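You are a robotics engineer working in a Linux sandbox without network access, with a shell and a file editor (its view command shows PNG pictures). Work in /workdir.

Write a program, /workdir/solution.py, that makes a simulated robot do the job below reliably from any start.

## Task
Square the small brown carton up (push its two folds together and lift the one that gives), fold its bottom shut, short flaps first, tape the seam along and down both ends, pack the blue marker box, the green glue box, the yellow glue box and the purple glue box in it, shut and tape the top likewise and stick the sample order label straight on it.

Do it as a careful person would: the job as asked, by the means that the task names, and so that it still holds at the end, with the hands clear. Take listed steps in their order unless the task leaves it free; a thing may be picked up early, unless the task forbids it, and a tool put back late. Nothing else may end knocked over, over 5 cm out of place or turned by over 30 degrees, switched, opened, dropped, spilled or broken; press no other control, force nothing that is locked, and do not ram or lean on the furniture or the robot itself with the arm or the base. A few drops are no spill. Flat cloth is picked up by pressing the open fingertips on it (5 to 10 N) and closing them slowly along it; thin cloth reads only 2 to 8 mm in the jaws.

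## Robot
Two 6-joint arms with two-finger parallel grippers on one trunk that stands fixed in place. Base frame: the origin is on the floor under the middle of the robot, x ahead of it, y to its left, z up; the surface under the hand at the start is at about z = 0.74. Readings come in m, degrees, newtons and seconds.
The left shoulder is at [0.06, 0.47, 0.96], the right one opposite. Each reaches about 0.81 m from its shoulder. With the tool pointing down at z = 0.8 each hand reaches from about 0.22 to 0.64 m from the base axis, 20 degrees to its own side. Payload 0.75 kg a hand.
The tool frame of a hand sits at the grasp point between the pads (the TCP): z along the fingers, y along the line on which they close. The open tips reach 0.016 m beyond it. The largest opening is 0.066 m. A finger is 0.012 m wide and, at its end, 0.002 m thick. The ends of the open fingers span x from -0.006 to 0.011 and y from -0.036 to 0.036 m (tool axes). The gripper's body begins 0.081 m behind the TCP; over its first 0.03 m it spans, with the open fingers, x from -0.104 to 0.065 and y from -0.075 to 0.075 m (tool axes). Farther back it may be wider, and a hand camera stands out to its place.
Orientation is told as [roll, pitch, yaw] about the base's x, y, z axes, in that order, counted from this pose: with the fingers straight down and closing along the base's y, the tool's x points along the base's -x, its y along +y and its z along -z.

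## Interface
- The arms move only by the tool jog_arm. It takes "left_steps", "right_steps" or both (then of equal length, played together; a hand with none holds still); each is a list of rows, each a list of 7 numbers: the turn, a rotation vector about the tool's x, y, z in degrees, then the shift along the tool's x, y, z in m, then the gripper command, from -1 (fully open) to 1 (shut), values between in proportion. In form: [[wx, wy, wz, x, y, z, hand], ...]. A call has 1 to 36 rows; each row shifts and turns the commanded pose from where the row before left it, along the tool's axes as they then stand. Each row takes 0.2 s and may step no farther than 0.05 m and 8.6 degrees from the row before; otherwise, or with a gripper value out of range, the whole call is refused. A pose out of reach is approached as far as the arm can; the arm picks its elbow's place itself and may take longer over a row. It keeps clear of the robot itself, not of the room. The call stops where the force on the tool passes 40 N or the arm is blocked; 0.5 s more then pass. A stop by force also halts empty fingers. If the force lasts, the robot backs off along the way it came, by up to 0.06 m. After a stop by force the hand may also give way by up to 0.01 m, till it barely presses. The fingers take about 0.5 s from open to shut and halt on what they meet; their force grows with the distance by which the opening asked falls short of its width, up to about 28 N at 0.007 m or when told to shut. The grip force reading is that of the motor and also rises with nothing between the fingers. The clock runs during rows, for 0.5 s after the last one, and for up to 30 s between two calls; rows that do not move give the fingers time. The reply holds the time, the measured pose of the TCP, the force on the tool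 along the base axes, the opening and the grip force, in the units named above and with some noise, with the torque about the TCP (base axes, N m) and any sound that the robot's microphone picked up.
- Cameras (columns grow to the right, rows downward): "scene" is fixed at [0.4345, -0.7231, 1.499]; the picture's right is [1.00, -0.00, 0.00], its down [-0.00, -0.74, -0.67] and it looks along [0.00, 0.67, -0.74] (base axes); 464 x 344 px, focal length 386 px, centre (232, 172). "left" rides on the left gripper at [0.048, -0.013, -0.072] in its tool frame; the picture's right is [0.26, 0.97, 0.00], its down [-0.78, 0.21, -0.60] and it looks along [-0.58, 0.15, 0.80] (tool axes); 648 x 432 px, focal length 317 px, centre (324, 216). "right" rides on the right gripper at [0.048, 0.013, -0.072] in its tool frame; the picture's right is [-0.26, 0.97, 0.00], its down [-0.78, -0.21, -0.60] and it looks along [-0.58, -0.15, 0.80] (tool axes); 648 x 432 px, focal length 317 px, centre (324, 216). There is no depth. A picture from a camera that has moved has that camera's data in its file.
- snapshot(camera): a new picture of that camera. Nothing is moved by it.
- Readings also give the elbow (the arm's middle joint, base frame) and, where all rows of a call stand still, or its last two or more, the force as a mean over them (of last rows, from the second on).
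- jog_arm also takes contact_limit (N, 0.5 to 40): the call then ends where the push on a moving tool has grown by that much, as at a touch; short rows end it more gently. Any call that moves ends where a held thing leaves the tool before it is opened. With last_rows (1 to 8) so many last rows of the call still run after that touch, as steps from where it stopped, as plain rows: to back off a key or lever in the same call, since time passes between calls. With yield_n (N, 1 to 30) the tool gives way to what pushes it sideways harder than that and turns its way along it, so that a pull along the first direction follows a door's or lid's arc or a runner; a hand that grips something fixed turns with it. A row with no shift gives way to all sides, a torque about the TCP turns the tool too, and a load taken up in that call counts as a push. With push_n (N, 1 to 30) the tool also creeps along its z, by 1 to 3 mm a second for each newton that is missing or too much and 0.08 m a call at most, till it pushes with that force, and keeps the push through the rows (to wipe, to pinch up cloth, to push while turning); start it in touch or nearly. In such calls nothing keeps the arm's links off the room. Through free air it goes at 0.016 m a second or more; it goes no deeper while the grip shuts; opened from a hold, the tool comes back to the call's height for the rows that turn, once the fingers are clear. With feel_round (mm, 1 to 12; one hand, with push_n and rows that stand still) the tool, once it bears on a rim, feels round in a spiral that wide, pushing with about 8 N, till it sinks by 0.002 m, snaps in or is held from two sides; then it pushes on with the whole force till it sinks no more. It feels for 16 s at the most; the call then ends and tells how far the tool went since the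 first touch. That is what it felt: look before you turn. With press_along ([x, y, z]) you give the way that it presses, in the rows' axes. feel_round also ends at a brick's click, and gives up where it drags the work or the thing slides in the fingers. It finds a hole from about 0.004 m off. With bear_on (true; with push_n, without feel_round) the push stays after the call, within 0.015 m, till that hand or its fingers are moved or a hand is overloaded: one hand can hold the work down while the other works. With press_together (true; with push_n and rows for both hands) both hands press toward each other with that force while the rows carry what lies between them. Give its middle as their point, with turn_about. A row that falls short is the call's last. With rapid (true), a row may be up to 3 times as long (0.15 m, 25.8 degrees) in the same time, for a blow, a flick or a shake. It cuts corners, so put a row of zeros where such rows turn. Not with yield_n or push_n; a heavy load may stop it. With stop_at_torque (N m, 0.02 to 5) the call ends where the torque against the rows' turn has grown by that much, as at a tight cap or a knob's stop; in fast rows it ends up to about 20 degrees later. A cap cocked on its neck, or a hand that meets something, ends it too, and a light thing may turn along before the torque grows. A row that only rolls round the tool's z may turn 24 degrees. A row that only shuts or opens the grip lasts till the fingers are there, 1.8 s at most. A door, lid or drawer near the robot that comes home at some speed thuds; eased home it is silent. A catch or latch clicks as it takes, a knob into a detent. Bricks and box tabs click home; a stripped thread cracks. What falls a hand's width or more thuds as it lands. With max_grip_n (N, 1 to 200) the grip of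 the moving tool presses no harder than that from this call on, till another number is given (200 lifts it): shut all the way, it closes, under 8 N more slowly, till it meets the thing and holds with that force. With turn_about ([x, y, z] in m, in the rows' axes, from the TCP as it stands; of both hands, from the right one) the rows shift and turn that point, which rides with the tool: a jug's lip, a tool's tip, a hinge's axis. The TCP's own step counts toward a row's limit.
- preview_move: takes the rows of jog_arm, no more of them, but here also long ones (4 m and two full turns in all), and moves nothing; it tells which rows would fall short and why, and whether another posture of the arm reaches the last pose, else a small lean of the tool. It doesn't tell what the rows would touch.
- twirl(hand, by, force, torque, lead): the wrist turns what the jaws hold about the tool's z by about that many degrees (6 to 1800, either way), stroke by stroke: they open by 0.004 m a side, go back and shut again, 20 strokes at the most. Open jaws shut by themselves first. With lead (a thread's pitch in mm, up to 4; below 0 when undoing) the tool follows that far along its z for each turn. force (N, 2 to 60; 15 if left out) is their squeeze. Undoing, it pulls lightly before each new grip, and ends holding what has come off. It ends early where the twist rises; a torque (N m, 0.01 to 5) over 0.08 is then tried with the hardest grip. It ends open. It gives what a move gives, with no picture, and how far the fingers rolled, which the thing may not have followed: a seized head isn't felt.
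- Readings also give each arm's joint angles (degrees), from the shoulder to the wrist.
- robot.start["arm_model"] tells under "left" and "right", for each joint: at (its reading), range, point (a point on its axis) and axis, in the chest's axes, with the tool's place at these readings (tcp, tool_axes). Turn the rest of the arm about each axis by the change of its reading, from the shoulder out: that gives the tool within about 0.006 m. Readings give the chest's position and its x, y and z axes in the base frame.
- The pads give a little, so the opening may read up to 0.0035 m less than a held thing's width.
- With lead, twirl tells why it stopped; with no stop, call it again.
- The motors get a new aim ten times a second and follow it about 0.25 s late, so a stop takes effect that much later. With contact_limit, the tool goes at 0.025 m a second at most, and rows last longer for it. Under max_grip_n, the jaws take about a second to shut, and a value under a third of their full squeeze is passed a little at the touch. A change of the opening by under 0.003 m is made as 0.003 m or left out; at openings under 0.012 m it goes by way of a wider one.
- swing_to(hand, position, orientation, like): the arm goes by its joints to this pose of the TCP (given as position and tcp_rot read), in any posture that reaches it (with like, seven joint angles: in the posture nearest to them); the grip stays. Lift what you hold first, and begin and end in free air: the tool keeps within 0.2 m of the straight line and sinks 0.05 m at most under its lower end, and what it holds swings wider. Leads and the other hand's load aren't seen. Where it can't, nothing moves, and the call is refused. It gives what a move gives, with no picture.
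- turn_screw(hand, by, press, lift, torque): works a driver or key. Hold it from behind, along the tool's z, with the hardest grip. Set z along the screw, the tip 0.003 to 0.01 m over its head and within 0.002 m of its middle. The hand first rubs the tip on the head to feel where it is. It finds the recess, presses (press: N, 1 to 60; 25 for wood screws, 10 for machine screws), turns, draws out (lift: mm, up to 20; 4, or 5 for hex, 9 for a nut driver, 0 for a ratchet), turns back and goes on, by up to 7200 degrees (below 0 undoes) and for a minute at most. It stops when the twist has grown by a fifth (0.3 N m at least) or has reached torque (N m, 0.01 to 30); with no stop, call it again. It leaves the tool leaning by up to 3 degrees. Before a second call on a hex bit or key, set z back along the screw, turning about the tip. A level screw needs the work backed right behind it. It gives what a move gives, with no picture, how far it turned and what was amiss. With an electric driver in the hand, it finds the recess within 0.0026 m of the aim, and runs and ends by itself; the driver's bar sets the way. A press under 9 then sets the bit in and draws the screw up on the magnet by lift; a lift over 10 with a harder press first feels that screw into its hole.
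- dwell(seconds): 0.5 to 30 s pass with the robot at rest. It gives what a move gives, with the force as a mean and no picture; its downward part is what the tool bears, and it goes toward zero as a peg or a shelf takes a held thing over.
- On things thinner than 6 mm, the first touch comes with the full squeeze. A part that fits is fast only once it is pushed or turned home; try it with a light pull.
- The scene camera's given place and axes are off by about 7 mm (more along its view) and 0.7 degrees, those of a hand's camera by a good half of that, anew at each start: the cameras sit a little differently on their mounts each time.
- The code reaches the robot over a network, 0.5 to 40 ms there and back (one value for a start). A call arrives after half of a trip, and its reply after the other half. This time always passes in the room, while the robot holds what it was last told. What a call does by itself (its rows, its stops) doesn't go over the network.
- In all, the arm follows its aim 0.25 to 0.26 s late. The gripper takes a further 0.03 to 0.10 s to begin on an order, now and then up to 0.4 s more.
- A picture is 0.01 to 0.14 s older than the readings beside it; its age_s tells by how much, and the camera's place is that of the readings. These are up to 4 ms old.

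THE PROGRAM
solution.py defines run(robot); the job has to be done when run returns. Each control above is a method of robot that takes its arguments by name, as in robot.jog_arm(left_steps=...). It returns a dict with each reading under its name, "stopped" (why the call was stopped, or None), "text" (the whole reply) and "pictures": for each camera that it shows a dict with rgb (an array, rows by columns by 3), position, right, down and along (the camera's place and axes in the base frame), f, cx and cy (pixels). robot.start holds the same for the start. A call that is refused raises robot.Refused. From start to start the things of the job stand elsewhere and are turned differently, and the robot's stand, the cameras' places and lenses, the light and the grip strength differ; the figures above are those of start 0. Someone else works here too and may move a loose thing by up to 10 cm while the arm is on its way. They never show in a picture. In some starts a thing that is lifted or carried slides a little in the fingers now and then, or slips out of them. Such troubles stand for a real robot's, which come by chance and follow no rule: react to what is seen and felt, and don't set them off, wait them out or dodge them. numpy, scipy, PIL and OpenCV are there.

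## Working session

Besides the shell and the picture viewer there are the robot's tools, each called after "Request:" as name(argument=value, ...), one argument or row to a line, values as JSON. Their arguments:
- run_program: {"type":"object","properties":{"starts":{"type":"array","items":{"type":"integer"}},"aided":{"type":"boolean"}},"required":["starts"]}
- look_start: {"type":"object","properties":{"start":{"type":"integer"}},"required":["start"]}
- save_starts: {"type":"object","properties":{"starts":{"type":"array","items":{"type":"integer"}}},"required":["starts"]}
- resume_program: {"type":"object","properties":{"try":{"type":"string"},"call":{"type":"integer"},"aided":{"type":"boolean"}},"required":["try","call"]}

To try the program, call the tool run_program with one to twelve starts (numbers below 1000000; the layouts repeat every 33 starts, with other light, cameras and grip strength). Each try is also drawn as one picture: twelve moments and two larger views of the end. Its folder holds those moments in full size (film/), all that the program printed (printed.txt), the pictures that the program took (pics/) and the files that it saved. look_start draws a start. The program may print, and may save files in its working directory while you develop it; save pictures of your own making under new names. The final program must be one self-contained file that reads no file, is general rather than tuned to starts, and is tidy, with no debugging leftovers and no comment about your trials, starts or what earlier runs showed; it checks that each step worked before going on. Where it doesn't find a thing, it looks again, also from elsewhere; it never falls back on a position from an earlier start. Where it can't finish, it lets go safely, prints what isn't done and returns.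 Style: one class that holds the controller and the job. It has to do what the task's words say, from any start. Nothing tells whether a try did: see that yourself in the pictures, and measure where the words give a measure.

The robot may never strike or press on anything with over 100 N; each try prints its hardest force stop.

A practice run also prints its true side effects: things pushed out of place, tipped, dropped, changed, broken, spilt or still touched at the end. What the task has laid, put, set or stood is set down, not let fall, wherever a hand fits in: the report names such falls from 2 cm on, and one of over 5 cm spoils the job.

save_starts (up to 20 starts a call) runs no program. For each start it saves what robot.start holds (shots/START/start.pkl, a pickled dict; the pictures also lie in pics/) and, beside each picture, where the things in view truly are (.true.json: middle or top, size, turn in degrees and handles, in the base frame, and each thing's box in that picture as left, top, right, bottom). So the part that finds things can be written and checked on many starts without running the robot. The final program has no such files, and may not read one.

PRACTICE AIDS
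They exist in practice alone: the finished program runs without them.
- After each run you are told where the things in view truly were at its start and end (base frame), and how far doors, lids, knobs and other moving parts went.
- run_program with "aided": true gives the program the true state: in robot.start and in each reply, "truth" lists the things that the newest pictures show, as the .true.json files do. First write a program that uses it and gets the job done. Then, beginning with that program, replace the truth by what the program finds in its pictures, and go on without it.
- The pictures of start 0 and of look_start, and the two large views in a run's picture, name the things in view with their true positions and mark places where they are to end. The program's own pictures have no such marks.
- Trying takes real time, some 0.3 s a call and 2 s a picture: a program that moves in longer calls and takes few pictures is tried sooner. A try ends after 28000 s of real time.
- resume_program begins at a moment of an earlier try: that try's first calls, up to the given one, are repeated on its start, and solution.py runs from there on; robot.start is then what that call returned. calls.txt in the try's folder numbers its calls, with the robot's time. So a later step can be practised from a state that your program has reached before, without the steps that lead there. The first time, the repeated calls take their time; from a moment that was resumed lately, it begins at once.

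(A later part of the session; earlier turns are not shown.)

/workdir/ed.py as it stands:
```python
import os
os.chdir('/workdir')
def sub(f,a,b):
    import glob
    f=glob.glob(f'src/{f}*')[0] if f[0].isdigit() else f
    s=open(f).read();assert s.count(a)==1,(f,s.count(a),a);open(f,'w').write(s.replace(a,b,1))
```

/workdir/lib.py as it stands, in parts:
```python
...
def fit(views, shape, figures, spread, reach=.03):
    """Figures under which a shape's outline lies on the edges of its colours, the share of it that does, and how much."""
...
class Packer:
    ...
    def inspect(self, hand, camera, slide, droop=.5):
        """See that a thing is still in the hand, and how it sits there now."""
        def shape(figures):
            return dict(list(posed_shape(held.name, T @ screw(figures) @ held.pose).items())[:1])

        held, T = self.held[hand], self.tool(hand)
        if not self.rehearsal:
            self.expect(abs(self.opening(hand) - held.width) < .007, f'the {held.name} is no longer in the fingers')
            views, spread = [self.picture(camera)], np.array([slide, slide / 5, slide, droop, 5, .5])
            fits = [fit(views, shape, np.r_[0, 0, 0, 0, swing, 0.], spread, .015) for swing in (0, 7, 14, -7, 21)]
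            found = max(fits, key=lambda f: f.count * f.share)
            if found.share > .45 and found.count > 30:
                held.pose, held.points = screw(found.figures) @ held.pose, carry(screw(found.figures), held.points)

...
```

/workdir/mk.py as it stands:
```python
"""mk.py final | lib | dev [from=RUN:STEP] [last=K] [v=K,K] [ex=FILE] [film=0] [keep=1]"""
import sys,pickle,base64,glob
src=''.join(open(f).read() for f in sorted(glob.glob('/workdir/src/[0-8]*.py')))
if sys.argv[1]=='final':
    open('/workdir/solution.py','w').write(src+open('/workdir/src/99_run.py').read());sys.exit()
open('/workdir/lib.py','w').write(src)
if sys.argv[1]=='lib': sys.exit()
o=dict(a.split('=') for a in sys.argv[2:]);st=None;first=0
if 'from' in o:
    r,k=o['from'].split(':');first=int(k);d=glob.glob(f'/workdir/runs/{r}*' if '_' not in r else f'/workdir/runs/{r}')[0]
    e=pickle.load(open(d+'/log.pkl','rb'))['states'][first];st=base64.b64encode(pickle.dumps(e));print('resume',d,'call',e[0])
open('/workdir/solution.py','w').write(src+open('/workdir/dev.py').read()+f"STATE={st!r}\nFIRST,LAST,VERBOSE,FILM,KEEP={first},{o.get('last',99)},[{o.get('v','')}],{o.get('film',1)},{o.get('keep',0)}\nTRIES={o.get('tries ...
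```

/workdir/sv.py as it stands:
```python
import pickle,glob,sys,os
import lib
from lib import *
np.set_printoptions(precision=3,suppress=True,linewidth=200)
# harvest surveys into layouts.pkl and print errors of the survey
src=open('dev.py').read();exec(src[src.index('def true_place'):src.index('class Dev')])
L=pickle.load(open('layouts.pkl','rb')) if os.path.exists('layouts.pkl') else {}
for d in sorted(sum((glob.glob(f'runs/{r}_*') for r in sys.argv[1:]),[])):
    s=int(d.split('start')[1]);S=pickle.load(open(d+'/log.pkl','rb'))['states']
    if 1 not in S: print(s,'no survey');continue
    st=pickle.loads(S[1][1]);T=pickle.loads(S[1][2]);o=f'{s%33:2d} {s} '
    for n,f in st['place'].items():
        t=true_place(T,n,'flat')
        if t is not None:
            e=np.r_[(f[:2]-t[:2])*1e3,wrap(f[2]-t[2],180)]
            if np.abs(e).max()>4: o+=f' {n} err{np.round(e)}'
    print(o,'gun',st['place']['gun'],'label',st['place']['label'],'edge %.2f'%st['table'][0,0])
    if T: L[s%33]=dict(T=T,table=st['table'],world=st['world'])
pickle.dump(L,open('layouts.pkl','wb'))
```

```bash
cd /workdir && cat src/60_* src/70_* src/80_* src/99_*; cat dev.py
```

```text
    # ---- The tape

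    def take_gun(self):
        """Take the gun by its handle, at a slant at which the butt comes to rest on the hand."""
        def action(slant, turn):
            def at(z):
                return {RIGHT: shifted(resting('gun', self.place['gun']) @ gun_grasp(slant, turn), z * Z)}

            self.gap[RIGHT] = .05
            self.reach(at(.07))
            self.confirm('gun', RIGHT)
            self.move(at(.04))
            self.settle(RIGHT)
            self.confirm('gun', RIGHT)
            self.probe(at(0))
            self.settle(RIGHT)
            self.grip({RIGHT: 0})
            self.expect(abs(self.opening(RIGHT) - .023) < .006, 'the gun is not in the fingers')
            self.hold_gun(inverse(gun_grasp(54)), bulk=False)
            del self.world['gun']
            self.move(at(.08 + .2 * sin(54 - slant)), speed=.05)
            self.hold_gun(self.held[RIGHT].pose)

        if not self.held[RIGHT]:
            self.perform(action, product(SLANTS, (0, 9, -9)), [RIGHT], ['gun', 'table'])

    def hold_gun(self, T, bulk=True):
        """Note how the gun sits in the hand. On its way up from its place or down to it, its bulk is known to fit."""
        points = np.vstack([beads(solid) for solid in gun_solids(T)]) if bulk else carry(T, [(.02, 0, 0)])
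        self.held[RIGHT] = SimpleNamespace(name='gun', pose=T, points=points, width=.024, mass=.4, tip=carry(T, ROLLER))

    def return_gun(self):
        """Lay the gun down where it was at the start."""
        def action(slant, farther, turn):
            figures = self.home['gun'] + (farther, 0, turn)
            low = resting('gun', figures) @ gun_grasp(slant)
            self.reach({RIGHT: shifted(low, (.09 + .2 * sin(54 - slant)) * Z)})
            self.hold_gun(self.held[RIGHT].pose, bulk=False)
            self.move({RIGHT: shifted(low, (.02 + .2 * sin(54 - slant)) * Z)})
            self.move({RIGHT: low}, speed=.03)
            self.held[RIGHT] = None
            self.note('gun', figures)
            self.require(lambda: not (farther or turn) or self.nearness('gun', ['table']) > .004, 'the gun would touch something')
            self.grip({RIGHT: .05})
            self.shift({RIGHT: .07 * Z})
            self.confirm('gun', RIGHT)

        if self.held[RIGHT] or norm((self.place['gun'] - self.home['gun']) * [1, 1, .002]) > .042:
            self.take_gun()
            self.park(LEFT)
            self.perform(action, product(SLANTS, (0, .015, .025), (0, 9, -9)), [RIGHT], ['gun', 'table'])

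    def stroke(self):
        """Roll the tape up the far end, along the seam and down the near end, while the left hand holds the flaps."""
        def gun(x, z, rise, y=0.):
            R = np.column_stack([ry(rise) @ X, ry(rise) @ Z, -Y])
            return {RIGHT: top @ pose((x, y, z) - R @ ROLLER, R) @ inverse(self.held[RIGHT].pose)}

        def over(z, x=-.06, y=0.):
            return {LEFT: top @ tips(np.array([x, y, z]), pointing(X, 30))}

        def beside(z, y=.06):
            return {LEFT: top @ corner(np.array([.04, y, z]), pointing(-Y, 40))}

        top, self.gap[LEFT] = self.rim() @ pose(.002 * Z), OPEN
        along, force = top[:3, 0], min(9 + self.tries, 13)
        self.reach({**over(.15), **gun(.165, -.015, 78)})
        self.inspect(RIGHT, LEFT, .0004)
        self.confirm('carton')
        self.move(over(.06))
        self.move(over(.004), speed=.05)
        self.press({LEFT: -18 * Z})
        self.foresee(self.stance, self.place['carton'], 90, 100)
        self.move(gun(.15, -.034, 80), speed=.08)
        self.settle(RIGHT)
        self.heard = ''
        self.move(gun(.135, -.034, 80), speed=.03)
        self.press({RIGHT: 4 * Z - force * along})
        self.move(gun(.135, -.004, 76), speed=.03)
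        self.move(gun(.135, .012, 74), gun(.131, .022, 72), speed=.03, pushes={RIGHT: 4 * Z})
        self.listen('rip', 'the tape does not take on the far end')
        self.settle(RIGHT, tolerance=.003)
        self.move(gun(.11, .022, 72), speed=.03, pushes={RIGHT: -2 * along})
        self.move(gun(.108, .012, 72), speed=.02, pushes={RIGHT: -9 * Z - 2 * along})
        self.move(gun(.055, .012, 72), speed=.04)
        self.press({RIGHT: -11 * Z})
        self.move(over(.02, -.075), pushes={LEFT: 0 * Z})
        self.move(over(.04, -.09, .1), beside(.04, .1), beside(.02))
        self.move(beside(.002), speed=.04, pushes={LEFT: -15 * Z})
        self.move(gun(-.06, .012, 60), gun(-.12, .012, 50), speed=.05, pushes={RIGHT: -9 * Z - along})
        self.move(gun(-.143, .01, 45), speed=.03, pushes={RIGHT: -2 * along})
        self.settle(RIGHT, tolerance=.003)
        self.expect('snap' not in self.heard, 'the tape has torn on the seam')
        self.listen('rip', 'the tape does not run along the seam')
        self.move(gun(-.143, -.008, 42), speed=.03, pushes={RIGHT: -3 * Z})
        self.move(gun(-.135, -.01, 40), speed=.02, pushes={RIGHT: force * along - 3 * Z})
        self.move(gun(-.135, -.03, 38), speed=.03)
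        self.listen('rip', 'the tape does not take on the near end')
        self.move(gun(-.16, -.026, 45), speed=.04, pushes={RIGHT: 0 * Z})
        self.move(gun(-.175, .01, 55), gun(-.19, .05, 55, -.06), speed=.04)
        self.listen('snap', 'the tape has not come off the gun')
        self.move(beside(.06), pushes={LEFT: 0 * Z})

    def tape(self):
        self.park(LEFT)
        self.take_gun()
        self.perform(self.stroke, touching=['carton'])
        self.watch('carton')
        self.expect(self.place['carton'][[4, 6]].min() > 75, 'the tape does not hold the flaps')

    # ---- The label

    def take_label(self, turn, dip, yaw):
        """Pinch the end of the label that stands out from the feeder, and draw it off."""
        def at(back, x=0., z=0.):
            T = flat_pose(*self.place['label'], FEEDER_TOP - .001)
            return {RIGHT: T @ label_grasp(turn, dip, yaw, x - .042, z) @ pose(-back * Z)}

        clear, self.gap[RIGHT] = .025 + .025 * sin(yaw), .016 + .03 * sin(dip)
        self.reach(at(clear, -.004, .045))
        self.confirm('label')
        self.move(at(clear))
        self.settle(RIGHT)
        self.move(at(0), speed=.04)
        self.settle(RIGHT)
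        self.grip({RIGHT: 0})
        sheet = inverse(label_grasp(turn, 0, yaw)) @ pose(R=ry(DROOP)) @ pose(.041 * X)
        self.held[RIGHT] = SimpleNamespace(name='label', pose=sheet, **vars(EMPTY))
        self.move(at(0, -.006, .012), at(0, -.013, .06), at(0, -.018, .13), speed=.06)
        self.held[RIGHT].points = beads(cuboid(sheet, (*LABEL[:2], .02)))

    def label_place(self):
        return self.rim() @ pose((0, -.04, .002))

    def rubber(self, x, y, z):
        return {LEFT: self.label_place() @ corner(np.array([x, y, z]), pointing(-Y, 50))}

    def lay_label(self):
        """Lay the label on the right flap, far edge first, and hold it down with the left hand while the right lets go."""
        def at(a, dip, z=0.):
            T = self.label_place() @ pose((.057, 0, z) - .098 * ry(a) @ X, ry(dip + DROOP)) @ pose(.041 * X)
            return {RIGHT: T @ inverse(held.pose)}

        held, self.gap[LEFT] = self.held[RIGHT], OPEN
        self.reach(at(38, 25, .04))
        self.travel({LEFT: self.vantage(LEFT, self.label_place()[:3, 3], np.array([.05, .1, .3]))})
        self.confirm('carton', LEFT)
        self.inspect(RIGHT, LEFT, .003, droop=5)
        self.move(at(38, 25, .02))
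        self.settle(RIGHT)
        self.move(at(38, 25), at(28, 28), at(18, 35), at(9, 40), speed=.03)
        self.held[RIGHT], self.gap[LEFT] = None, .03
        self.reach(self.rubber(.03, .08, .05))
        self.move(self.rubber(.03, 0, .03), self.rubber(.03, 0, .001), speed=.05)
        self.press({LEFT: -8 * Z})
        self.grip({RIGHT: .008})
        self.shift({RIGHT: self.rim()[:3, :3] @ (-.025, 0, .004)}, speed=.03)
        self.shift({RIGHT: .07 * Z - .1 * Y}, speed=.06)
        self.move(self.rubber(-.04, 0, .001), speed=.04)
        self.move(self.rubber(-.04, .05, .06), pushes={LEFT: 0 * Z})

    def find_label(self):
        """How the label lies on the carton, or None."""
        if self.rehearsal:
            return np.zeros(3)
        self.gap[LEFT] = OPEN
        self.park(RIGHT)
        for offset in (-.02, .05, .3), (-.1, .1, .35):
            self.travel({LEFT: self.vantage(LEFT, self.label_place()[:3, 3], np.array(offset))})
            view = self.confirm('carton', LEFT)
            found = fit([view], lambda f: posed_shape('label', self.label_place() @ flat_pose(*f, 0)), np.zeros(3),
                        np.array([.02, .02, 10]))
            if found.share > .6 and found.count > 25:
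                return found.figures
        return None

    def label(self):
        def action(*variant):
            self.take_label(*variant)
            self.perform(self.lay_label, touching=['carton'])

        if self.held[RIGHT]:
            self.perform(self.lay_label, touching=['carton'])
        elif not self.tries or self.find_label() is None:
            self.watch('label', [RIGHT])
            grasps = sorted(product((1, -1), (15, 22, 30, 38, 45), (0, 20, 40, 55)), key=lambda g: 2 * g[1] + g[2])
            self.perform(action, grasps, [RIGHT], ['label', 'feeder'])
        figures = self.find_label()
        self.expect(figures is not None, 'the label is not on the carton')
        self.expect(abs(figures[2]) < 8, 'the label is not straight')

    def rub_label(self):
        """Rub the label down along both sides, from its middle outward."""
        def action():
            self.gap[LEFT] = .03
            self.reach(self.rubber(0, .05, .06))
            self.confirm('carton')
            for y, x in product((-.022, .022), (.038, -.038)):
                self.move(self.rubber(0, y, .02), pushes={LEFT: 0 * Z})
                self.move(self.rubber(0, y, .001), speed=.04, pushes={LEFT: -7 * Z})
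                self.move(self.rubber(x, y, .001), speed=.04)
                self.move(self.rubber(x, y, .02), speed=.06, pushes={LEFT: 0 * Z})
            self.shift({LEFT: .05 * Z})

        self.perform(action, hands=[LEFT], touching=['carton'])

    # ---- The job

    def steps(self):
        sealing, filling = partial(self.handily, SEALING), partial(self.handily, FILLING)
        return {'look over the table': self.survey,
                'make room': self.make_room,
                'square the carton up': self.square,
                'stand it on its top': self.upend,
                'fold the short bottom flaps': self.crease,
                'fold the long bottom flaps': partial(sealing, self.fold),
                'tape the bottom': partial(sealing, self.tape),
                'put the gun down': self.return_gun,
                'turn the carton over': partial(filling, self.turn_over),
                'spread the top flaps': partial(filling, self.flare),
                **{f'pack the {name} box': partial(filling, partial(self.pack, name)) for name in BOXES},
                'fold the short top flaps': partial(sealing, self.crease),
                'fold the long top flaps': partial(sealing, self.fold),
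                'tape the top': partial(sealing, self.tape),
                'put the gun back': self.return_gun,
                'stick the label on': partial(filling, self.label),
                'rub the label down': partial(filling, self.rub_label),
                'take the hands away': partial(self.park, *HANDS)}

    def withdraw(self):
        """Take the hands off the work. What has slipped out of them lies somewhere below."""
        for hand, held in self.held.items():
            self.push[hand] = np.zeros(3)
            if held and abs(self.opening(hand) - held.width) > .007:
                T, self.held[hand] = self.tool(hand) @ held.pose, None
                self.note(held.name, [*T[:2, 3], heading(T)])
                self.doubtful.add(held.name)
        for hand in HANDS:
            with suppress(Trouble):
                self.grip({hand: 0 if self.held[hand] else max(self.gap[hand], min(OPEN, self.opening(hand) + .02))}, None)
        for hand, (back, up) in product(HANDS, ((.02, .015), (0, .04), (0, .04))):
            if self.clearance(hand, self.goal[hand]) < .06:
                with suppress(Trouble):
                    self.shift({hand: up * Z - back * self.target(hand)[:3, 2]}, speed=.06)

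    def attempt(self, title, step):
        """Do a step. After trouble, take the hands away, look again at the things concerned and start it over."""
        self.doubtful, self.alarms = set(), set()
        for self.tries in range(TRIES):
            try:
                for name in sorted(self.doubtful & set(self.place) & set(self.world)):
                    self.watch(name)
                    self.doubtful.remove(name)
                step()
                return True
            except (Trouble, self.robot.Refused) as trouble:
                print(f'Trying to {title}: {trouble}')
                self.withdraw()
        return False

    def free_hands(self):
        if self.held[LEFT]:
            self.put_aside(self.held[LEFT].name)
        if self.held[RIGHT] and self.held[RIGHT].name == 'gun':
            self.return_gun()
        if self.held[RIGHT]:
            self.grip({RIGHT: OPEN})
            self.held[RIGHT] = None

    def give_up(self):
        """Put down what the hands hold, and take them away."""
        for step in self.free_hands, partial(self.park, *HANDS):
            self.attempt('clear up', step)

    def work(self):
        steps = self.steps()
        for k, (title, step) in enumerate(steps.items()):
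            if not self.attempt(title, step):
                self.give_up()
                print('Not done:', '; '.join(list(steps)[k:]))
                return
        print('The carton is packed, taped and labelled.')


def run(robot):
    Packer(robot).work()


import pickle,base64,traceback,time
np.set_printoptions(precision=3,suppress=True,linewidth=200)
_out=open('out.txt','w')
def print(*a): _out.write(' '.join(str(x) for x in a)[:400 if 'Trying' not in a[0] else 130]+'\n');_out.flush()
def I(v): return '('+','.join(str(int(round(x))) for x in v)+')'
LOG=SimpleNamespace(n=0,T={},states={},views=[],step=0,calls=[],film=[],fits=[])
def true_place(T,n,stance):
    try:
        if n=='carton':
            P={k[19:]:t for k,t in T.items() if k.startswith('small brown carton')};t=P['']
            if stance=='flat': return np.r_[(np.array(t['centre'])+rz(t['yaw'])@X*.085)[:2],t['yaw']]
            W={k:np.array(P[k+' wall']['centre']) for k in('left','right','back') if k+' wall' in P};o=np.array(t['centre'])
            if 'back' in W: return np.r_[((o+W['back'])/2)[:2],t['yaw']]
            return None
        t=[T[k] for k in T if {'label':'order label','gun':'tape gun','blue':'blue marker'}.get(n,n) in k][0]
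        return np.r_[t['centre'][:2],t['yaw']+(90 if n=='label' else 0)]
    except (KeyError,IndexError): return None
class Dev(Packer):
    def call(s,name,**a):
        if s.rehearsal: return None
        r=Packer.call(s,name,**a);LOG.n+=1
        if name=='snapshot': LOG.now={t['name']:t for t in r.get('truth',[])};LOG.T.update(LOG.now)
        LOG.calls.append((LOG.n,name,{k:v for k,v in s.reply.items() if k not in('pictures','text','truth')},dict(s.goal)))
        if r.get('stopped'): print('STOP',LOG.n,r['stopped'][:110])
        h=[l[:60] for l in r['text'].split('\n') if l.startswith('heard')]
        if h: print('   ',LOG.n,*h)
        return r
    def picture(s,hand):
        v=Packer.picture(s,hand)
        if LOG.step or KEEP: LOG.views.append(dict(vars(v),odds={},rgb=cv2.imencode('.png',v.rgb)[1],n=LOG.n,step=LOG.step,truth=LOG.now,tool={h:s.tool(h) for h in HANDS},place=dict(s.place),stance=s.stance,held=dict(s.held)))
        return v
    def recognise(s,name,views,within,*a):
        b=s.place.get(name);LOG.fits=[];ok=Packer.recognise(s,name,views,within,*a);f=s.place.get(name);t=true_place(LOG.T,name,s.stance)
        if LOG.step or not ok: print('  see',LOG.n,name,'' if ok else 'NOT',*([] if f is None else [I(np.r_[f[:2]*1e3,f[2:]]),'' if b is None else 'moved'+I(np.r_[(f-b)[:2]*1e3,f[2]-b[2]]),'' if t is None else 'err'+I(np.r_[(f[:2]-t[:2])*1e3,wrap(f[2]-t[2],180)])]),*['%.2f %d'%(x.share,x.count) for x in sorted(LOG.fits,key=lambda x:-x.share)[:2]],*[s.stance,len(LOG.fits)]*(len(LOG.fits)>1))
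        return ok
    def find_label(s):
        if s.rehearsal: return Packer.find_label(s)
        f=Packer.find_label(s);print('  label',None if f is None else I(f*[1e3,1e3,1]),'%.2f %d'%(LOG.fits[-1].share,LOG.fits[-1].count));return f
    def inspect(s,*h,**k):
        LOG.fits=[];Packer.inspect(s,*h,**k)
        for f in LOG.fits: print('  inspect',LOG.n,I(f.figures*[1e3,1e3,1e3,1,1,1]),'%.2f %d'%(f.share,f.count),'doubt',I(f.doubt*[1e4,1e4,1e4,10,10,10]))
    def confirm(s,*a):
        try:
            LOG.fits=[];b=s.place[a[0]]
            try: return Packer.confirm(s,*a)
            finally:
                for f in LOG.fits: print('  conf',LOG.n,a[0],I((f.figures-b)[:3]*[1e3,1e3,1]),f.count,f.wrong)
        except Trouble as e:
            if not LENIENT: raise
            print('  (would stop)',e)
    def look_inside(s,n):
        if s.rehearsal: return
        try: Packer.look_inside(s,n)
        finally:
            f=true_place(LOG.T,'carton','upright');o='  inside'
            for b in BOXES:
                t=[t for k,t in LOG.now.items() if k.startswith(b) and 'box' in k]
                if t and f is not None and b not in s.world: f[2]=wrap(f[2],180);o+=' '+b[0]+I(np.r_[carry(inverse(flat_pose(*f)),t[0]['centre'])*1e3,wrap(t[0]['yaw']-f[2],180),t[0]['tilt']])
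            print(o)
    def cstr(s):
        o=''
        for t in sorted(LOG.now.values(),key=lambda t:t['name']):
            n=t['name']
            if n=='small brown carton': o=f"B{I(np.array(t['centre'])*1e3)} y{t['yaw']:.0f} t{t['tilt']} "+o
            elif 'now' in t and (abs(t['now'])>2.5) and 'back wall' not in n and 'right wall' not in n: o+=''.join(w[0] for w in n.split()[3:] if w!='flap').upper()+f"{t['now']:.0f} "
        return o
    def tell(s,tag='',hands=HANDS,snap=True):
        if s.rehearsal: return
        if snap: LOG.film.append((LOG.n+1,LOG.step,cv2.imencode('.jpg',s.call('snapshot',camera='scene')['pictures']['scene']['rgb'])[1]))
        o=f'[{LOG.n}] {tag} '
        for h in hands: o+=f"{h[0].upper()}{I(s.tool(h)[:3,3]*1e3)} e{I((s.tool(h)-s.target(h))[:3,3]*1e3)} F{I(s.reply[h+'_ft_force'])} g{s.opening(h)*1e3:.0f}| "
        if snap and getattr(s.held[RIGHT],'name','')=='gun' and RIGHT in hands and 'blue tape gun' in LOG.now:
            t=LOG.now['blue tape gun'];T=s.tool(RIGHT);y=T[:3,1]*np.sign(s.held[RIGHT].pose[1,1]);d=np.array(t['centre'])-t['handles'][0];x=unit(d-y*(d@y))
            G=pose(t['centre'],np.c_[x,y,np.cross(x,y)])@pose(R=rz(np.degrees(np.arcsin(d@y/norm(d))-np.arcsin(.017/norm(d)))));W=inverse(s.rim()@pose(.002*Z))
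            o+='roller'+I(carry(W@G,ROLLER)*1e3)+' model'+I(carry(W@T@s.held[RIGHT].pose,ROLLER)*1e3)+' '
        print(o+(s.cstr() if snap else ''))
    def move(s,*marks,**o):
        try: Packer.move(s,*marks,**o)
        finally:
            if LOG.step in VERBOSE and not s.rehearsal: s.tell('',[h for h in HANDS if any(h in m for m in marks)])
    def feasible(s,action,*v):
        return Packer.feasible(s,action,*v)
    def perform(s,action,variants=((),),hands=HANDS,touching=()):
        def told(*v):
            a,w=(v[1].func,v[1].args) if v and isinstance(v[-1],partial) else (action,v)
            if not s.rehearsal: print('  do',getattr(a,'__name__',None) or a.func.__name__,str([x if isinstance(x,(str,int)) else round(float(x),3) for x in w if np.isscalar(x)]),[s.flip[h] for h in hands])
            return action(*v)
        return Packer.perform(s,told,variants,hands,touching)
    def attempt(s,title,step):
        if title not in s.steps(): return Packer.attempt(s,title,step)
        k=list(s.steps()).index(title)
        if k<FIRST: return True

        LOG.step=k;LOG.states[k]=(LOG.n,pickle.dumps({k:v for k,v in vars(s).items() if k not in('robot','reply')}),pickle.dumps(LOG.T))
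        if k>LAST: raise KeyboardInterrupt
        print(f'== {k} {title} n{LOG.n} t{s.reply["time"]:.0f}')
        try: return Packer.attempt(s,title,step)
        finally:
            if FILM: s.tell('end',[])
_fit=fit
def fit(*a,**k):
    f=_fit(*a,**k);LOG.fits.append(f);return f
def run(robot):
    c=Dev(robot)
    if STATE:
        n,st,T=pickle.loads(base64.b64decode(STATE));LOG.n=n;vars(c).update(pickle.loads(st));LOG.T=pickle.loads(T);c.home=c.home or dict(c.place)
    try: job(c)
    except KeyboardInterrupt: pass
    except Exception: _out.write(traceback.format_exc()[-700:])
    finally:
        print('time',c.reply['time'],'calls',LOG.n);pickle.dump(vars(LOG),open('log.pkl','wb'))
def job(c): c.work()
```

```bash
cd /workdir && python3 - <<'E'
from ed import *
sub('30', """            fits = [fit(views, shape, np.r_[0, 0, 0, 0, swing, 0.], spread, .015) for swing in (0, 7, 14, -7, 21)]
""", """            swings = (0, 7, 14, -7, 21) if held.name == 'gun' else (0,)
            fits = [fit(views, shape, np.r_[0, 0, 0, 0, swing, 0.], spread, .015) for swing in swings]
""")
E
python3 mk.py dev && nproc && cat rs.py
```

```text
2
"""rs.py [RUN…]: what went wrong in the latest (or given) runs"""
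import sys,glob,re
R=sys.argv[1:] or [sorted(glob.glob('runs/[0-9]*'))[-1][5:8]]
for d in sorted(sum((glob.glob(f'runs/{r}*') for r in R),[])):
    print('##',d[5:]);head=None;L=open(d+'/out.txt').read().split('\n');do=''
    for i,l in enumerate(L):
        if l.startswith('=='): head=l;do='';continue
        if l.startswith('  do'): do=l
        m=re.search(r'err\((-?\d+),(-?\d+),(-?\d+)',l)
        bad=l.startswith(('Trying','Not done','time','The carton','  label','  inside','ERR')) or 'NOT' in l or 'Error' in l or l.startswith('STOP') and not L[i+1].startswith('Trying') or (m and max(abs(int(x)) for x in m.groups())>7)
        if l.startswith('  inside') and 'b(' not in l: bad=False
        if bad:
            if head and not l.startswith(('time','The','  label','  inside')): print(head);head=None
            print(re.sub(r'Trying to [^:]*:','  !',l)[:125],do[4:60] if l.startswith('Trying') else '')
```

Request:
run_program(
  starts=[113,115,116,120],
  aided=true,
)

```text
start 113: the program ran to its end; ended at 977 s after 522 calls; force stops 0; side effects: none; picture: runs/097_start113/film.png
truly, at the start (base frame, m): small brown carton middle [0.339, -0.06, 0.742], turned -99.0 degrees; blue marker box middle [0.543, 0.085, 0.76], turned 76.0 degrees; small brown carton inside top [0.295, -0.053, 0.828], turned -99.0 degrees; green glue box middle [0.322, 0.299, 0.761], turned -16.0 degrees; yellow glue box middle [0.313, 0.15, 0.754], turned 157.0 degrees; purple glue box middle [0.527, 0.339, 0.754], turned -82.0 degrees; sample order label middle [0.503, -0.378, 0.815], turned -84.0 degrees; small brown carton left wall middle [0.344, -0.025, 0.749], turned to 2.0 degrees (shut 90.0, open 0.0); small brown carton left bottom flap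 middle [0.255, -0.011, 0.749], turned to 0.0 degrees (shut 90.0, open 0.0); small brown carton left top flap middle [0.433, -0.039, 0.749], turned to 0.0 degrees (shut 90.0, open 0.0); small brown carton front bottom flap middle [0.246, -0.045, 0.742], turned to 0.0 degrees (shut 90.0, open 0.0); small brown carton back bottom flap middle [0.22, -0.213, 0.752], turned to 0.0 degrees (shut 90.0, open 0.0); small brown carton back wall middle [0.313, -0.228, 0.752], turned to 178.0 degrees (shut 90.0, open 0.0); small brown carton front top flap middle [0.432, -0.074, 0.742], turned to 0.0 degrees (shut 90.0, open 0.0); small brown carton right wall middle [0.308, -0.263, 0.745], turned to 2.0 degrees (shut 90.0, open 0.0); small brown carton back top flap middle [0.406, -0.242, 0.752], turned to 0.0 degrees (shut 90.0, open 0.0)
truly, at the end (base frame, m): small brown carton middle [0.454, -0.18, 0.792], turned -174.0 degrees; sample order label middle [0.503, -0.378, 0.815], turned -84.0 degrees; label feeder middle [0.529, -0.376, 0.777], turned -84.0 degrees; small brown carton right top flap middle [0.31, -0.108, 0.881], turned to -15.4 degrees (shut 90.0, open 0.0); small brown carton front top flap middle [0.449, -0.137, 0.842], turned to 90.8 degrees (shut 90.0, open 0.0); blue tape gun middle [0.424, -0.572, 0.769], turned 18.0 degrees
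truly, parts that move: small brown carton left wall turns from 90 (shut) to 0 (open) degrees: 2 at the start, 2 to 134.9 on the way, 89 at the end; small brown carton left bottom flap turns from 90 (shut) to 0 (open) degrees: 0 at the start, -0.6 to 172 on the way, 89.7 at the end; small brown carton left top flap turns from 90 (shut) to 0 (open) degrees: 0 at the start, -39.7 to 172 on the way, 103.5 at the end; small brown carton front bottom flap turns from 90 (shut) to 0 (open) degrees: 0 at the start, -0.7 to 90.9 on the way, 90 at the end; small brown carton back bottom flap turns from 90 (shut) to 0 (open) degrees: 0 at the start, -0.1 to 90.8 on the way, 90.2 at the end; small brown carton back wall turns from 90 (shut) to 0 (open) degrees: 178 at the start, 45.2 to 178 on the way, 91 at the end; small brown carton front top flap turns from 90 (shut) to 0 (open) degrees: 0 at the start, -37.9 to 91.2 on the way, 90.8 at the end; small brown carton right wall turns from 90 (shut) to 0 (open) degrees: 2 at the start, 2 to 134.9 on the way, 89 at the end

start 115: the program ran to its end; ended at 839 s after 445 calls; force stops 0; side effects: none; picture: runs/097_start115/film.png
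truly, at the start (base frame, m): small brown carton middle [0.385, 0.013, 0.742], turned -86.0 degrees; blue marker box middle [0.513, 0.247, 0.76], turned -163.0 degrees; small brown carton inside top [0.341, 0.009, 0.828], turned -86.0 degrees; green glue box middle [0.459, 0.397, 0.761], turned 104.0 degrees; yellow glue box middle [0.355, 0.188, 0.754], turned 1.0 degrees; purple glue box middle [0.254, 0.352, 0.754], turned 68.0 degrees; sample order label middle [0.447, -0.393, 0.815], turned -77.0 degrees; small brown carton back bottom flap middle [0.304, -0.164, 0.752], turned to 0.0 degrees (shut 90.0, open 0.0); small brown carton back wall middle [0.398, -0.157, 0.752], turned to 178.0 degrees (shut 90.0, open 0.0); small brown carton front bottom flap middle [0.292, 0.006, 0.742], turned to 0.0 degrees (shut 90.0, open 0.0); small brown carton left bottom flap middle [0.293, 0.041, 0.749], turned to 0.0 degrees (shut 90.0, open 0.0); small brown carton left wall middle [0.383, 0.048, 0.749], turned to 2.0 degrees (shut 90.0, open 0.0); small brown carton back top flap middle [0.492, -0.15, 0.752], turned to 0.0 degrees (shut 90.0, open 0.0); small brown carton front top flap middle [0.479, 0.02, 0.742], turned to 0.0 degrees (shut 90.0, open 0.0); small brown carton left top flap middle [0.473, 0.054, 0.749], turned to 0.0 degrees (shut 90.0, open 0.0); label feeder middle [0.472, -0.387, 0.777], turned -77.0 degrees
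truly, at the end (base frame, m): small brown carton middle [0.325, -0.058, 0.792], turned 152.0 degrees; blue marker box middle [0.349, 0.016, 0.794], turned 65.0 degrees; yellow glue box middle [0.388, 0.073, 0.761], turned -28.0 degrees; purple glue box middle [0.374, -0.019, 0.76], turned 63.0 degrees; sample order label middle [0.447, -0.393, 0.815], turned -77.0 degrees; label feeder middle [0.472, -0.387, 0.777], turned -77.0 degrees; small brown carton back top flap middle [0.408, 0.112, 0.883], turned to -21.3 degrees (shut 90.0, open 0.0); blue tape gun middle [0.402, -0.57, 0.769], turned 22.0 degrees; small brown carton front top flap middle [0.318, -0.071, 0.884], turned to -20.0 degrees (shut 90.0, open 0.0)
truly, parts that move: small brown carton back bottom flap turns from 90 (shut) to 0 (open) degrees: 0 at the start, 0 to 90.6 on the way, 90.2 at the end; small brown carton back wall turns from 90 (shut) to 0 (open) degrees: 178 at the start, 47.1 to 178 on the way, 92.2 at the end; small brown carton front bottom flap turns from 90 (shut) to 0 (open) degrees: 0 at the start, -0.5 to 90.5 on the way, 90.2 at the end; small brown carton left bottom flap turns from 90 (shut) to 0 (open) degrees: 0 at the start, -0.7 to 167.7 on the way, 89.8 at the end; small brown carton left wall turns from 90 (shut) to 0 (open) degrees: 2 at the start, 2 to 132.9 on the way, 87.8 at the end; small brown carton back top flap turns from 90 (shut) to 0 (open) degrees: 0 at the start, -42.6 to 1.3 on the way, -21.3 at the end; small brown carton front top flap turns from 90 (shut) to 0 (open) degrees: 0 at the start, -40.3 to 3 on the way, -20 at the end; small brown carton left top flap turns from 90 (shut) to 0 (open) degrees: 0 at the start, -39.9 to 172 on the way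, 105.6 at the end

start 116: the program ran to its end; ended at 995 s after 510 calls; force stops 0; side effects: none; picture: runs/097_start116/film.png
truly, at the start (base frame, m): small brown carton middle [0.48, 0.025, 0.742], turned -90.0 degrees; blue marker box middle [0.672, 0.212, 0.76], turned -70.0 degrees; small brown carton inside top [0.435, 0.025, 0.828], turned -90.0 degrees; green glue box middle [0.517, 0.35, 0.761], turned 107.0 degrees; yellow glue box middle [0.646, 0.37, 0.754], turned 76.0 degrees; purple glue box middle [0.385, 0.357, 0.754], turned -45.0 degrees; sample order label middle [0.575, -0.36, 0.815], turned -90.0 degrees; small brown carton back bottom flap middle [0.386, -0.145, 0.752], turned to 0.0 degrees (shut 90.0, open 0.0); small brown carton front bottom flap middle [0.386, 0.025, 0.742], turned to 0.0 degrees (shut 90.0, open 0.0); small brown carton left bottom flap middle [0.39, 0.06, 0.749], turned to 0.0 degrees (shut 90.0, open 0.0); small brown carton back wall middle [0.48, -0.145, 0.752], turned to 178.0 degrees (shut 90.0, open 0.0); small brown carton left wall middle [0.48, 0.06, 0.749], turned to 2.0 degrees (shut 90.0, open 0.0); small brown carton back top flap middle [0.574, -0.145, 0.752], turned to 0.0 degrees (shut 90.0, open 0.0); small brown carton front top flap middle [0.574, 0.025, 0.742], turned to 0.0 degrees (shut 90.0, open 0.0); small brown carton left top flap middle [0.57, 0.06, 0.749], turned to 0.0 degrees (shut 90.0, open 0.0); label feeder middle [0.601, -0.36, 0.777], turned -90.0 degrees
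truly, at the end (base frame, m): small brown carton middle [0.334, -0.123, 0.792], turned 159.0 degrees; sample order label middle [0.348, -0.079, 0.845], turned -111.0 degrees; blue tape gun middle [0.501, -0.497, 0.769], turned 10.0 degrees; label feeder middle [0.601, -0.36, 0.777], turned -90.0 degrees; small brown carton front top flap middle [0.35, -0.082, 0.843], turned to 90.6 degrees (shut 90.0, open 0.0)
truly, parts that move: small brown carton back bottom flap turns from 90 (shut) to 0 (open) degrees: 0 at the start, 0 to 90.6 on the way, 90.1 at the end; small brown carton front bottom flap turns from 90 (shut) to 0 (open) degrees: 0 at the start, -0.5 to 90.6 on the way, 90.2 at the end; small brown carton left bottom flap turns from 90 (shut) to 0 (open) degrees: 0 at the start, -0.3 to 172 on the way, 89.8 at the end; small brown carton back wall turns from 90 (shut) to 0 (open) degrees: 178 at the start, 45.8 to 178 on the way, 92.2 at the end; small brown carton left wall turns from 90 (shut) to 0 (open) degrees: 2 at the start, 2 to 134.2 on the way, 87.8 at the end; small brown carton back top flap turns from 90 (shut) to 0 (open) degrees: 0 at the start, -44.3 to 90.6 on the way, 90.5 at the end; small brown carton front top flap turns from 90 (shut) to 0 (open) degrees: 0 at the start, -39.6 to 90.6 on the way, 90.6 at the end; small brown carton left top flap turns from 90 (shut) to 0 (open) degrees: 0 at the start, -38 to 172 on the way, 103.7 at the end

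start 120: the program ran to its end; ended at 802 s after 437 calls; force stops 0; side effects: none; picture: runs/097_start120/film.png
truly, at the start (base frame, m): small brown carton middle [0.38, -0.025, 0.742], turned -90.0 degrees; blue marker box middle [0.554, 0.145, 0.76], turned -157.0 degrees; small brown carton inside top [0.335, -0.025, 0.828], turned -90.0 degrees; green glue box middle [0.468, 0.357, 0.761], turned 169.0 degrees; yellow glue box middle [0.288, 0.213, 0.754], turned 124.0 degrees; purple glue box middle [0.284, 0.333, 0.754], turned 168.0 degrees; sample order label middle [0.475, -0.41, 0.815], turned -90.0 degrees; small brown carton left wall middle [0.38, 0.01, 0.749], turned to 2.0 degrees (shut 90.0, open 0.0); small brown carton front bottom flap middle [0.286, -0.025, 0.742], turned to 0.0 degrees (shut 90.0, open 0.0); small brown carton left bottom flap middle [0.29, 0.01, 0.749], turned to 0.0 degrees (shut 90.0, open 0.0); small brown carton back wall middle [0.38, -0.195, 0.752], turned to 178.0 degrees (shut 90.0, open 0.0); small brown carton back bottom flap middle [0.286, -0.195, 0.752], turned to 0.0 degrees (shut 90.0, open 0.0); small brown carton front top flap middle [0.474, -0.025, 0.742], turned to 0.0 degrees (shut 90.0, open 0.0); small brown carton left top flap middle [0.47, 0.01, 0.749], turned to 0.0 degrees (shut 90.0, open 0.0); small brown carton back top flap middle [0.474, -0.195, 0.752], turned to 0.0 degrees (shut 90.0, open 0.0); label feeder middle [0.501, -0.41, 0.777], turned -90.0 degrees
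truly, at the end (base frame, m): small brown carton middle [0.356, -0.053, 0.792], turned 151.0 degrees; blue marker box middle [0.378, 0.022, 0.806], turned 60.0 degrees; yellow glue box middle [0.425, 0.074, 0.761], turned 150.0 degrees; purple glue box middle [0.418, -0.022, 0.761], turned -119.0 degrees; sample order label middle [0.475, -0.41, 0.815], turned -90.0 degrees; label feeder middle [0.501, -0.41, 0.777], turned -90.0 degrees; small brown carton back top flap middle [0.444, 0.114, 0.883], turned to -21.0 degrees (shut 90.0, open 0.0); blue tape gun middle [0.425, -0.548, 0.769], turned 0.0 degrees; small brown carton front top flap middle [0.348, -0.066, 0.884], turned to -20.4 degrees (shut 90.0, open 0.0)
truly, parts that move: small brown carton left wall turns from 90 (shut) to 0 (open) degrees: 2 at the start, 2 to 134.9 on the way, 88.1 at the end; small brown carton front bottom flap turns from 90 (shut) to 0 (open) degrees: 0 at the start, 0 to 90.7 on the way, 90.2 at the end; small brown carton left bottom flap turns from 90 (shut) to 0 (open) degrees: 0 at the start, 0 to 172 on the way, 89.8 at the end; small brown carton back wall turns from 90 (shut) to 0 (open) degrees: 178 at the start, 45.1 to 178 on the way, 91.9 at the end; small brown carton back bottom flap turns from 90 (shut) to 0 (open) degrees: 0 at the start, 0 to 90.6 on the way, 90.1 at the end; small brown carton front top flap turns from 90 (shut) to 0 (open) degrees: 0 at the start, -40.9 to 3.4 on the way, -20.4 at the end; small brown carton left top flap turns from 90 (shut) to 0 (open) degrees: 0 at the start, -38.5 to 137.4 on the way, 83.3 at the end; small brown carton back top flap turns from 90 (shut) to 0 (open) degrees: 0 at the start, -42.5 to 2 on the way, -21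 at the end
```

```bash
cd /workdir && python3 rs.py; python3 sv.py 097 2>&1 | tail -4
```

```text
## 097_start113
== 1 make room n39 t44
  ! the yellow is not where it was  carry_off [0, 10, 0, 0] [0]
== 11 pack the purple box n317 t578
  ! the purple is not where it was  pick [0, 22, 0] [0]
  inside y(2,59,21,0,0) p(34,-28,21,-89,7) g(-22,-29,27,-88,6) b(-14,-7,67,-89,6) 
== 16 tape the top n428 t793
  ! the tape has not come off the gun  stroke [] [0, 0]
  see 490 carton NOT (372,-49,-20,90,90,100,90,100) moved(0,0,0) err(-71,45,-26) 0.57 93 0.55 81 upright 11 
  ! the arms cannot get at it  action [50, 0, 0] [0]
  ! the arms cannot get at it  action [50, 0, 0] [0]
Not done: tape the top; put the gun back; stick the label on; rub the label down; take the hands away 
time 977.5 calls 522 
## 097_start115
== 1 make room n39 t45
  see 87 carton  (410,-35,-100,2,0,0,0,0) moved(0,-5,0) err(10,3,1) 0.99 337 
== 2 square the carton up n89 t148
  see 120 carton  (429,19,-99,84,0,-1,0,0) moved(7,-12,1) err(9,3,1) 0.92 336 
== 3 stand it on its top n122 t202
  see 138 carton  (365,1,-91,91,0,1,1,0) moved(0,1,-1) err(9,3,1) 0.95 424 
== 4 fold the short bottom flaps n140 t235
  see 153 carton  (370,-44,-19,88,1,100,2,100) moved(0,6,1) err(9,5,0) 0.96 315 
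== 5 fold the long bottom flaps n155 t265
  see 166 carton  (369,-43,-18,88,54,100,52,100) moved(0,2,0) err(8,4,1) 0.98 370 
== 6 tape the bottom n168 t287
  see 210 carton  (370,-42,-19,88,92,100,87,100) moved(1,0,0) err(8,4,0) 0.98 201 
== 8 turn the carton over n221 t398
  see 239 carton  (381,27,-25,91,2,0,2,-2) moved(1,2,0) err(10,3,1) 0.98 299 
== 9 spread the top flaps n241 t446
  see 259 carton  (380,28,-25,91,-17,-21,-22,-21) moved(-1,1,0) err(9,3,1) 0.98 285 
  inside y(-1,59,21,0,0) p(30,-29,21,-90,7) g(-28,-29,28,-81,7) b(7,-11,62,-81,26) 
== 13 pack the blue box n328 t613
  ! the blue box lay too far from the middle  nudge [20, 180] [0]
  see 364 carton  (384,18,-25,91,-15,-23,-22,-20) moved(-2,2,0) err(8,3,1) 0.99 285 
  inside y(-1,59,21,0,0) p(31,-29,21,-90,7) g(-45,-28,28,-88,0) b(6,-11,55,-89,90) 
  ! the blue box lay too far from the middle  nudge [20, 180] [0]
  see 380 carton  (384,18,-25,91,-16,-23,-22,-20) moved(-2,2,0) err(8,3,1) 0.99 295 
  inside y(-1,59,21,0,0) p(31,-29,21,-90,7) g(-51,-29,28,-87,0) b(-10,-10,54,-86,90) 
== 14 fold the short top flaps n384 t721
  ! something is in the way of a short flap  action [0, 18] [0, 0]
  see 404 carton  (382,19,-26,91,-20,100,-18,99) moved(-5,3,-1) err(9,3,0) 0.96 358 
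  ! something is in the way of a short flap  action [0, 18] [0, 0]
  see 425 carton  (377,21,-26,91,-20,100,-19,100) moved(-4,1,0) err(9,3,1) 0.96 357 
  ! something is in the way of a short flap  action [0, 18] [0, 0]
Not done: fold the short top flaps; fold the long top flaps; tape the top; put the gun back; stick the label on; rub the labe 
time 839.2 calls 445 
## 097_start116
== 10 pack the yellow box n247 t481
  ! the arms cannot get at it  shove [0, 0] [0]
  inside y(0,59,21,0,0) p(35,-30,21,-90,8) g(-20,-29,27,-88,6) b(-13,-7,67,-90,6) 
  label (0,-1,0) 0.99 84 
The carton is packed, taped and labelled. 
time 995.3 calls 510 
## 097_start120
== 1 make room n39 t44
  ! the green is not where it was  carry_off [0, 10, 0, 0] [0]
  inside y(1,58,21,0,0) p(38,-31,21,-90,0) g(-14,-30,25,-88,0) b(-15,-9,66,-90,0) 
== 14 fold the short top flaps n376 t687
  ! something is in the way of a short flap  action [0, 18] [0, 0]
  ! something is in the way of a short flap  action [0, 18] [0, 0]
  ! something is in the way of a short flap  action [0, 18] [0, 0]
Not done: fold the short top flaps; fold the long top flaps; tape the top; put the gun back; stick the label on; rub the labe 
time 802.3 calls 437 
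14 113  gun err[-5. -4.  1.] gun [ 0.412 -0.58  17.83 ] label [ 0.5   -0.38   4.937] edge 0.18
16 115  carton err[9. 3. 1.] gun err[10.  3.  1.] label err[10.  4.  1.] yellow err[8. 3. 0.] purple err[7. 3. 1.] green err[7. 4. 0.] blue err[8. 4. 1.] gun [ 0.408 -0.567 13.915] label [ 0.457 -0.389 13.649] edge 0.14
17 116  gun err[-5. -2.  0.] gun [ 0.489 -0.498 10.383] label [ 0.572 -0.363 -0.437] edge 0.28
21 120  gun [ 0.395 -0.549 11.263] label [ 0.477 -0.412 -0.078] edge 0.19
```

```bash
cd /workdir && sed -n '/== 10/,/== 15/p' runs/097_start120/out.txt | cut -c1-170 | head -60; sed -n '/== 15/,$p' runs/097_start113/out.txt | cut -c1-170 | head -50
```

```text
== 10 pack the yellow box n287 t520
  do pick [0, 0, 0] [0]
  conf 290 yellow (-1,2,0) 92 0
  conf 294 yellow (0,1,0) 123 0
  inspect 298 (-2,1,0,0,0,0) 0.99 129 doubt (25,4,9,5,14,4)
  do lower [0, 0] [0]
  inspect 300 (0,0,1,0,0,0) 0.79 74 doubt (40,4,13,5,21,5)
  conf 301 carton (-1,1,-1) 127 15
  do shove [0, 0] [0]
  conf 314 carton (-2,2,1) 129 1
  inside y(2,59,24,0,1)
[315] end B(347,-48,792) y153 t90 BB90 BT-21 FT-20 LT-19 LW88 RB92 RT-20 
== 11 pack the purple box n315 t565
  do pick [180, 22, 0] [0]
  conf 317 purple (1,-1,0) 66 0
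  conf 321 purple (1,0,1) 100 1
  inspect 325 (-1,0,2,0,0,0) 0.99 71 doubt (13,5,21,5,31,5)
  do lower [0, 0] [0]
  inspect 327 (0,0,0,0,0,0) 0.99 68 doubt (10,5,10,5,13,5)
  conf 328 carton (2,2,-1) 126 12
  conf 334 carton (-1,-2,0) 127 2
  inside y(1,58,22,0,1) p(31,-29,21,-89,7)
[335] end B(347,-50,792) y153 t90 BB90 BT-21 FT-20 LT-19 LW88 RB91 RT-20 
== 12 pack the green box n335 t607
  do pick [180, 22, -10] [0]
  conf 337 green (-2,0,-1) 63 0
  conf 342 green (1,0,0) 96 0
  inspect 346 (-2,0,4,0,-2,0) 0.63 41 doubt (13,8,26,5,36,5)
  do lower [0, 0] [0]
  inspect 348 (0,0,1,0,1,0) 0.99 77 doubt (11,5,12,5,15,5)
  conf 349 carton (2,1,-1) 125 18
  conf 355 carton (0,2,-2) 82 0
  inside y(1,58,21,0,0) p(38,-31,21,-90,0) g(-14,-30,25,-88,0)
[356] end B(344,-47,792) y152 t90 BB90 BT-21 FT-20 LT-19 LW88 RB90 RT-20 
== 13 pack the blue box n356 t651
  do pick [0, 22, 0] [0]
  conf 358 blue (1,3,0) 65 0
  conf 362 blue (0,1,0) 102 0
  inspect 366 (-1,0,1,0,0,0) 0.99 112 doubt (32,4,18,5,9,4)
  do lower [0, 0] [0]
  inspect 368 (0,0,1,0,0,0) 0.98 79 doubt (36,5,19,5,14,5)
  conf 369 carton (1,1,-1) 118 19
  conf 375 carton (0,1,0) 82 0
  inside y(1,58,21,0,0) p(38,-31,21,-90,0) g(-14,-30,25,-88,0) b(-15,-9,66,-90,0)
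[376] end B(344,-47,792) y152 t90 BB90 BT-21 FB90 FT-20 LT-19 LW88 RB90 RT-20 
== 14 fold the short top flaps n376 t687
  do action [0, 18] [0, 0]
  conf 379 carton (0,1,-1) 111 7
Trying to fold the short top flaps: something is in the way of a short flap
  see 396 carton  (388,26,-27,91,-20,100,-21,100) moved(5,-3,0) err(1,-1,1) 0.98 331
  do action [0, 18] [0, 0]
  conf 400 carton (-1,1,-1) 123 1
Trying to fold the short top flaps: something is in the way of a short flap
  see 417 carton  (393,24,-28,91,-20,100,-21,100) moved(4,-2,-1) err(1,-2,1) 0.99 351
  do action [0, 18] [0, 0]
  conf 421 carton (0,0,-1) 122 1
Trying to fold the short top flaps: something is in the way of a short flap
[435] end B(356,-53,792) y151 t90 BB90 BT-21 FT-20 LB90 LT83 LW88 RT105 
Not done: fold the short top flaps; fold the long top flaps; tape the top; put the gun back; stick the label on; rub the label down; take the hands away
time 802.3 calls 437
== 15 fold the long top flaps n415 t772
  do action [40] [0, 0]
  conf 418 carton (0,0,0) 66 9
  see 426 carton  (346,-37,-22,90,51,100,56,100) moved(2,1,1) err(-3,-1,0) 0.89 326
[428] end B(319,-117,792) y158 t90 BT53 FT52 LT104 LW89 RB90 RT-4 
== 16 tape the top n428 t793
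  do action [78, 78] [0, 1]
  conf 431 carton (-1,-1,1) 37 10
  see 440 carton  (372,-49,-20,90,51,100,54,100) moved(2,1,0) err(-4,-2,0) 0.90 374
  do action [50, 0] [0]
  conf 444 gun (4,5,0) 168 108
  conf 449 gun (6,5,1) 129 153
  do stroke [] [0, 0]
  inspect 457 (0,0,0,0,6,0) 0.67 79 doubt (4,1,4,5,4,5)
  inspect 457 (0,0,0,0,6,0) 0.68 81 doubt (4,1,4,5,4,5)
  inspect 457 (0,0,0,0,6,0) 0.67 83 doubt (4,1,4,5,5,5)
  inspect 457 (0,0,0,0,-1,0) 0.10 13 doubt (4,1,4,5,5,5)
  inspect 457 (0,0,0,0,8,0) 0.53 60 doubt (4,1,4,5,6,5)
  conf 458 carton (-1,0,1) 67 0
    465 heard: rip
    466 heard: rip
    469 heard: rip
    470 heard: rip, rip
    475 heard: rip, rip, rip, rip
    480 heard: rip
    481 heard: rip
Trying to tape the top: the tape has not come off the gun
    488 heard: snap
  see 490 carton NOT (372,-49,-20,90,90,100,90,100) moved(0,0,0) err(-71,45,-26) 0.57 93 0.55 81 upright 11
  see 492 carton  (440,-95,7,90,83,99,85,100) moved(68,-47,27) err(-3,-2,1) 0.84 267 0.84 267 upright 11
  do action [50, 0, 0] [0]
  conf 501 gun (8,8,2) 172 75
Trying to tape the top: the arms cannot get at it
  see 513 gun  (421,-571,19) moved(8,9,2) err(-3,1,1) 0.88 201
Trying to tape the top: the arms cannot get at it
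[520] end B(454,-180,792) y-174 t90 BT91 FB90 FT91 LW89 RT-15 
Not done: tape the top; put the gun back; stick the label on; rub the label down; take the hands away
time 977.5 calls 522
```

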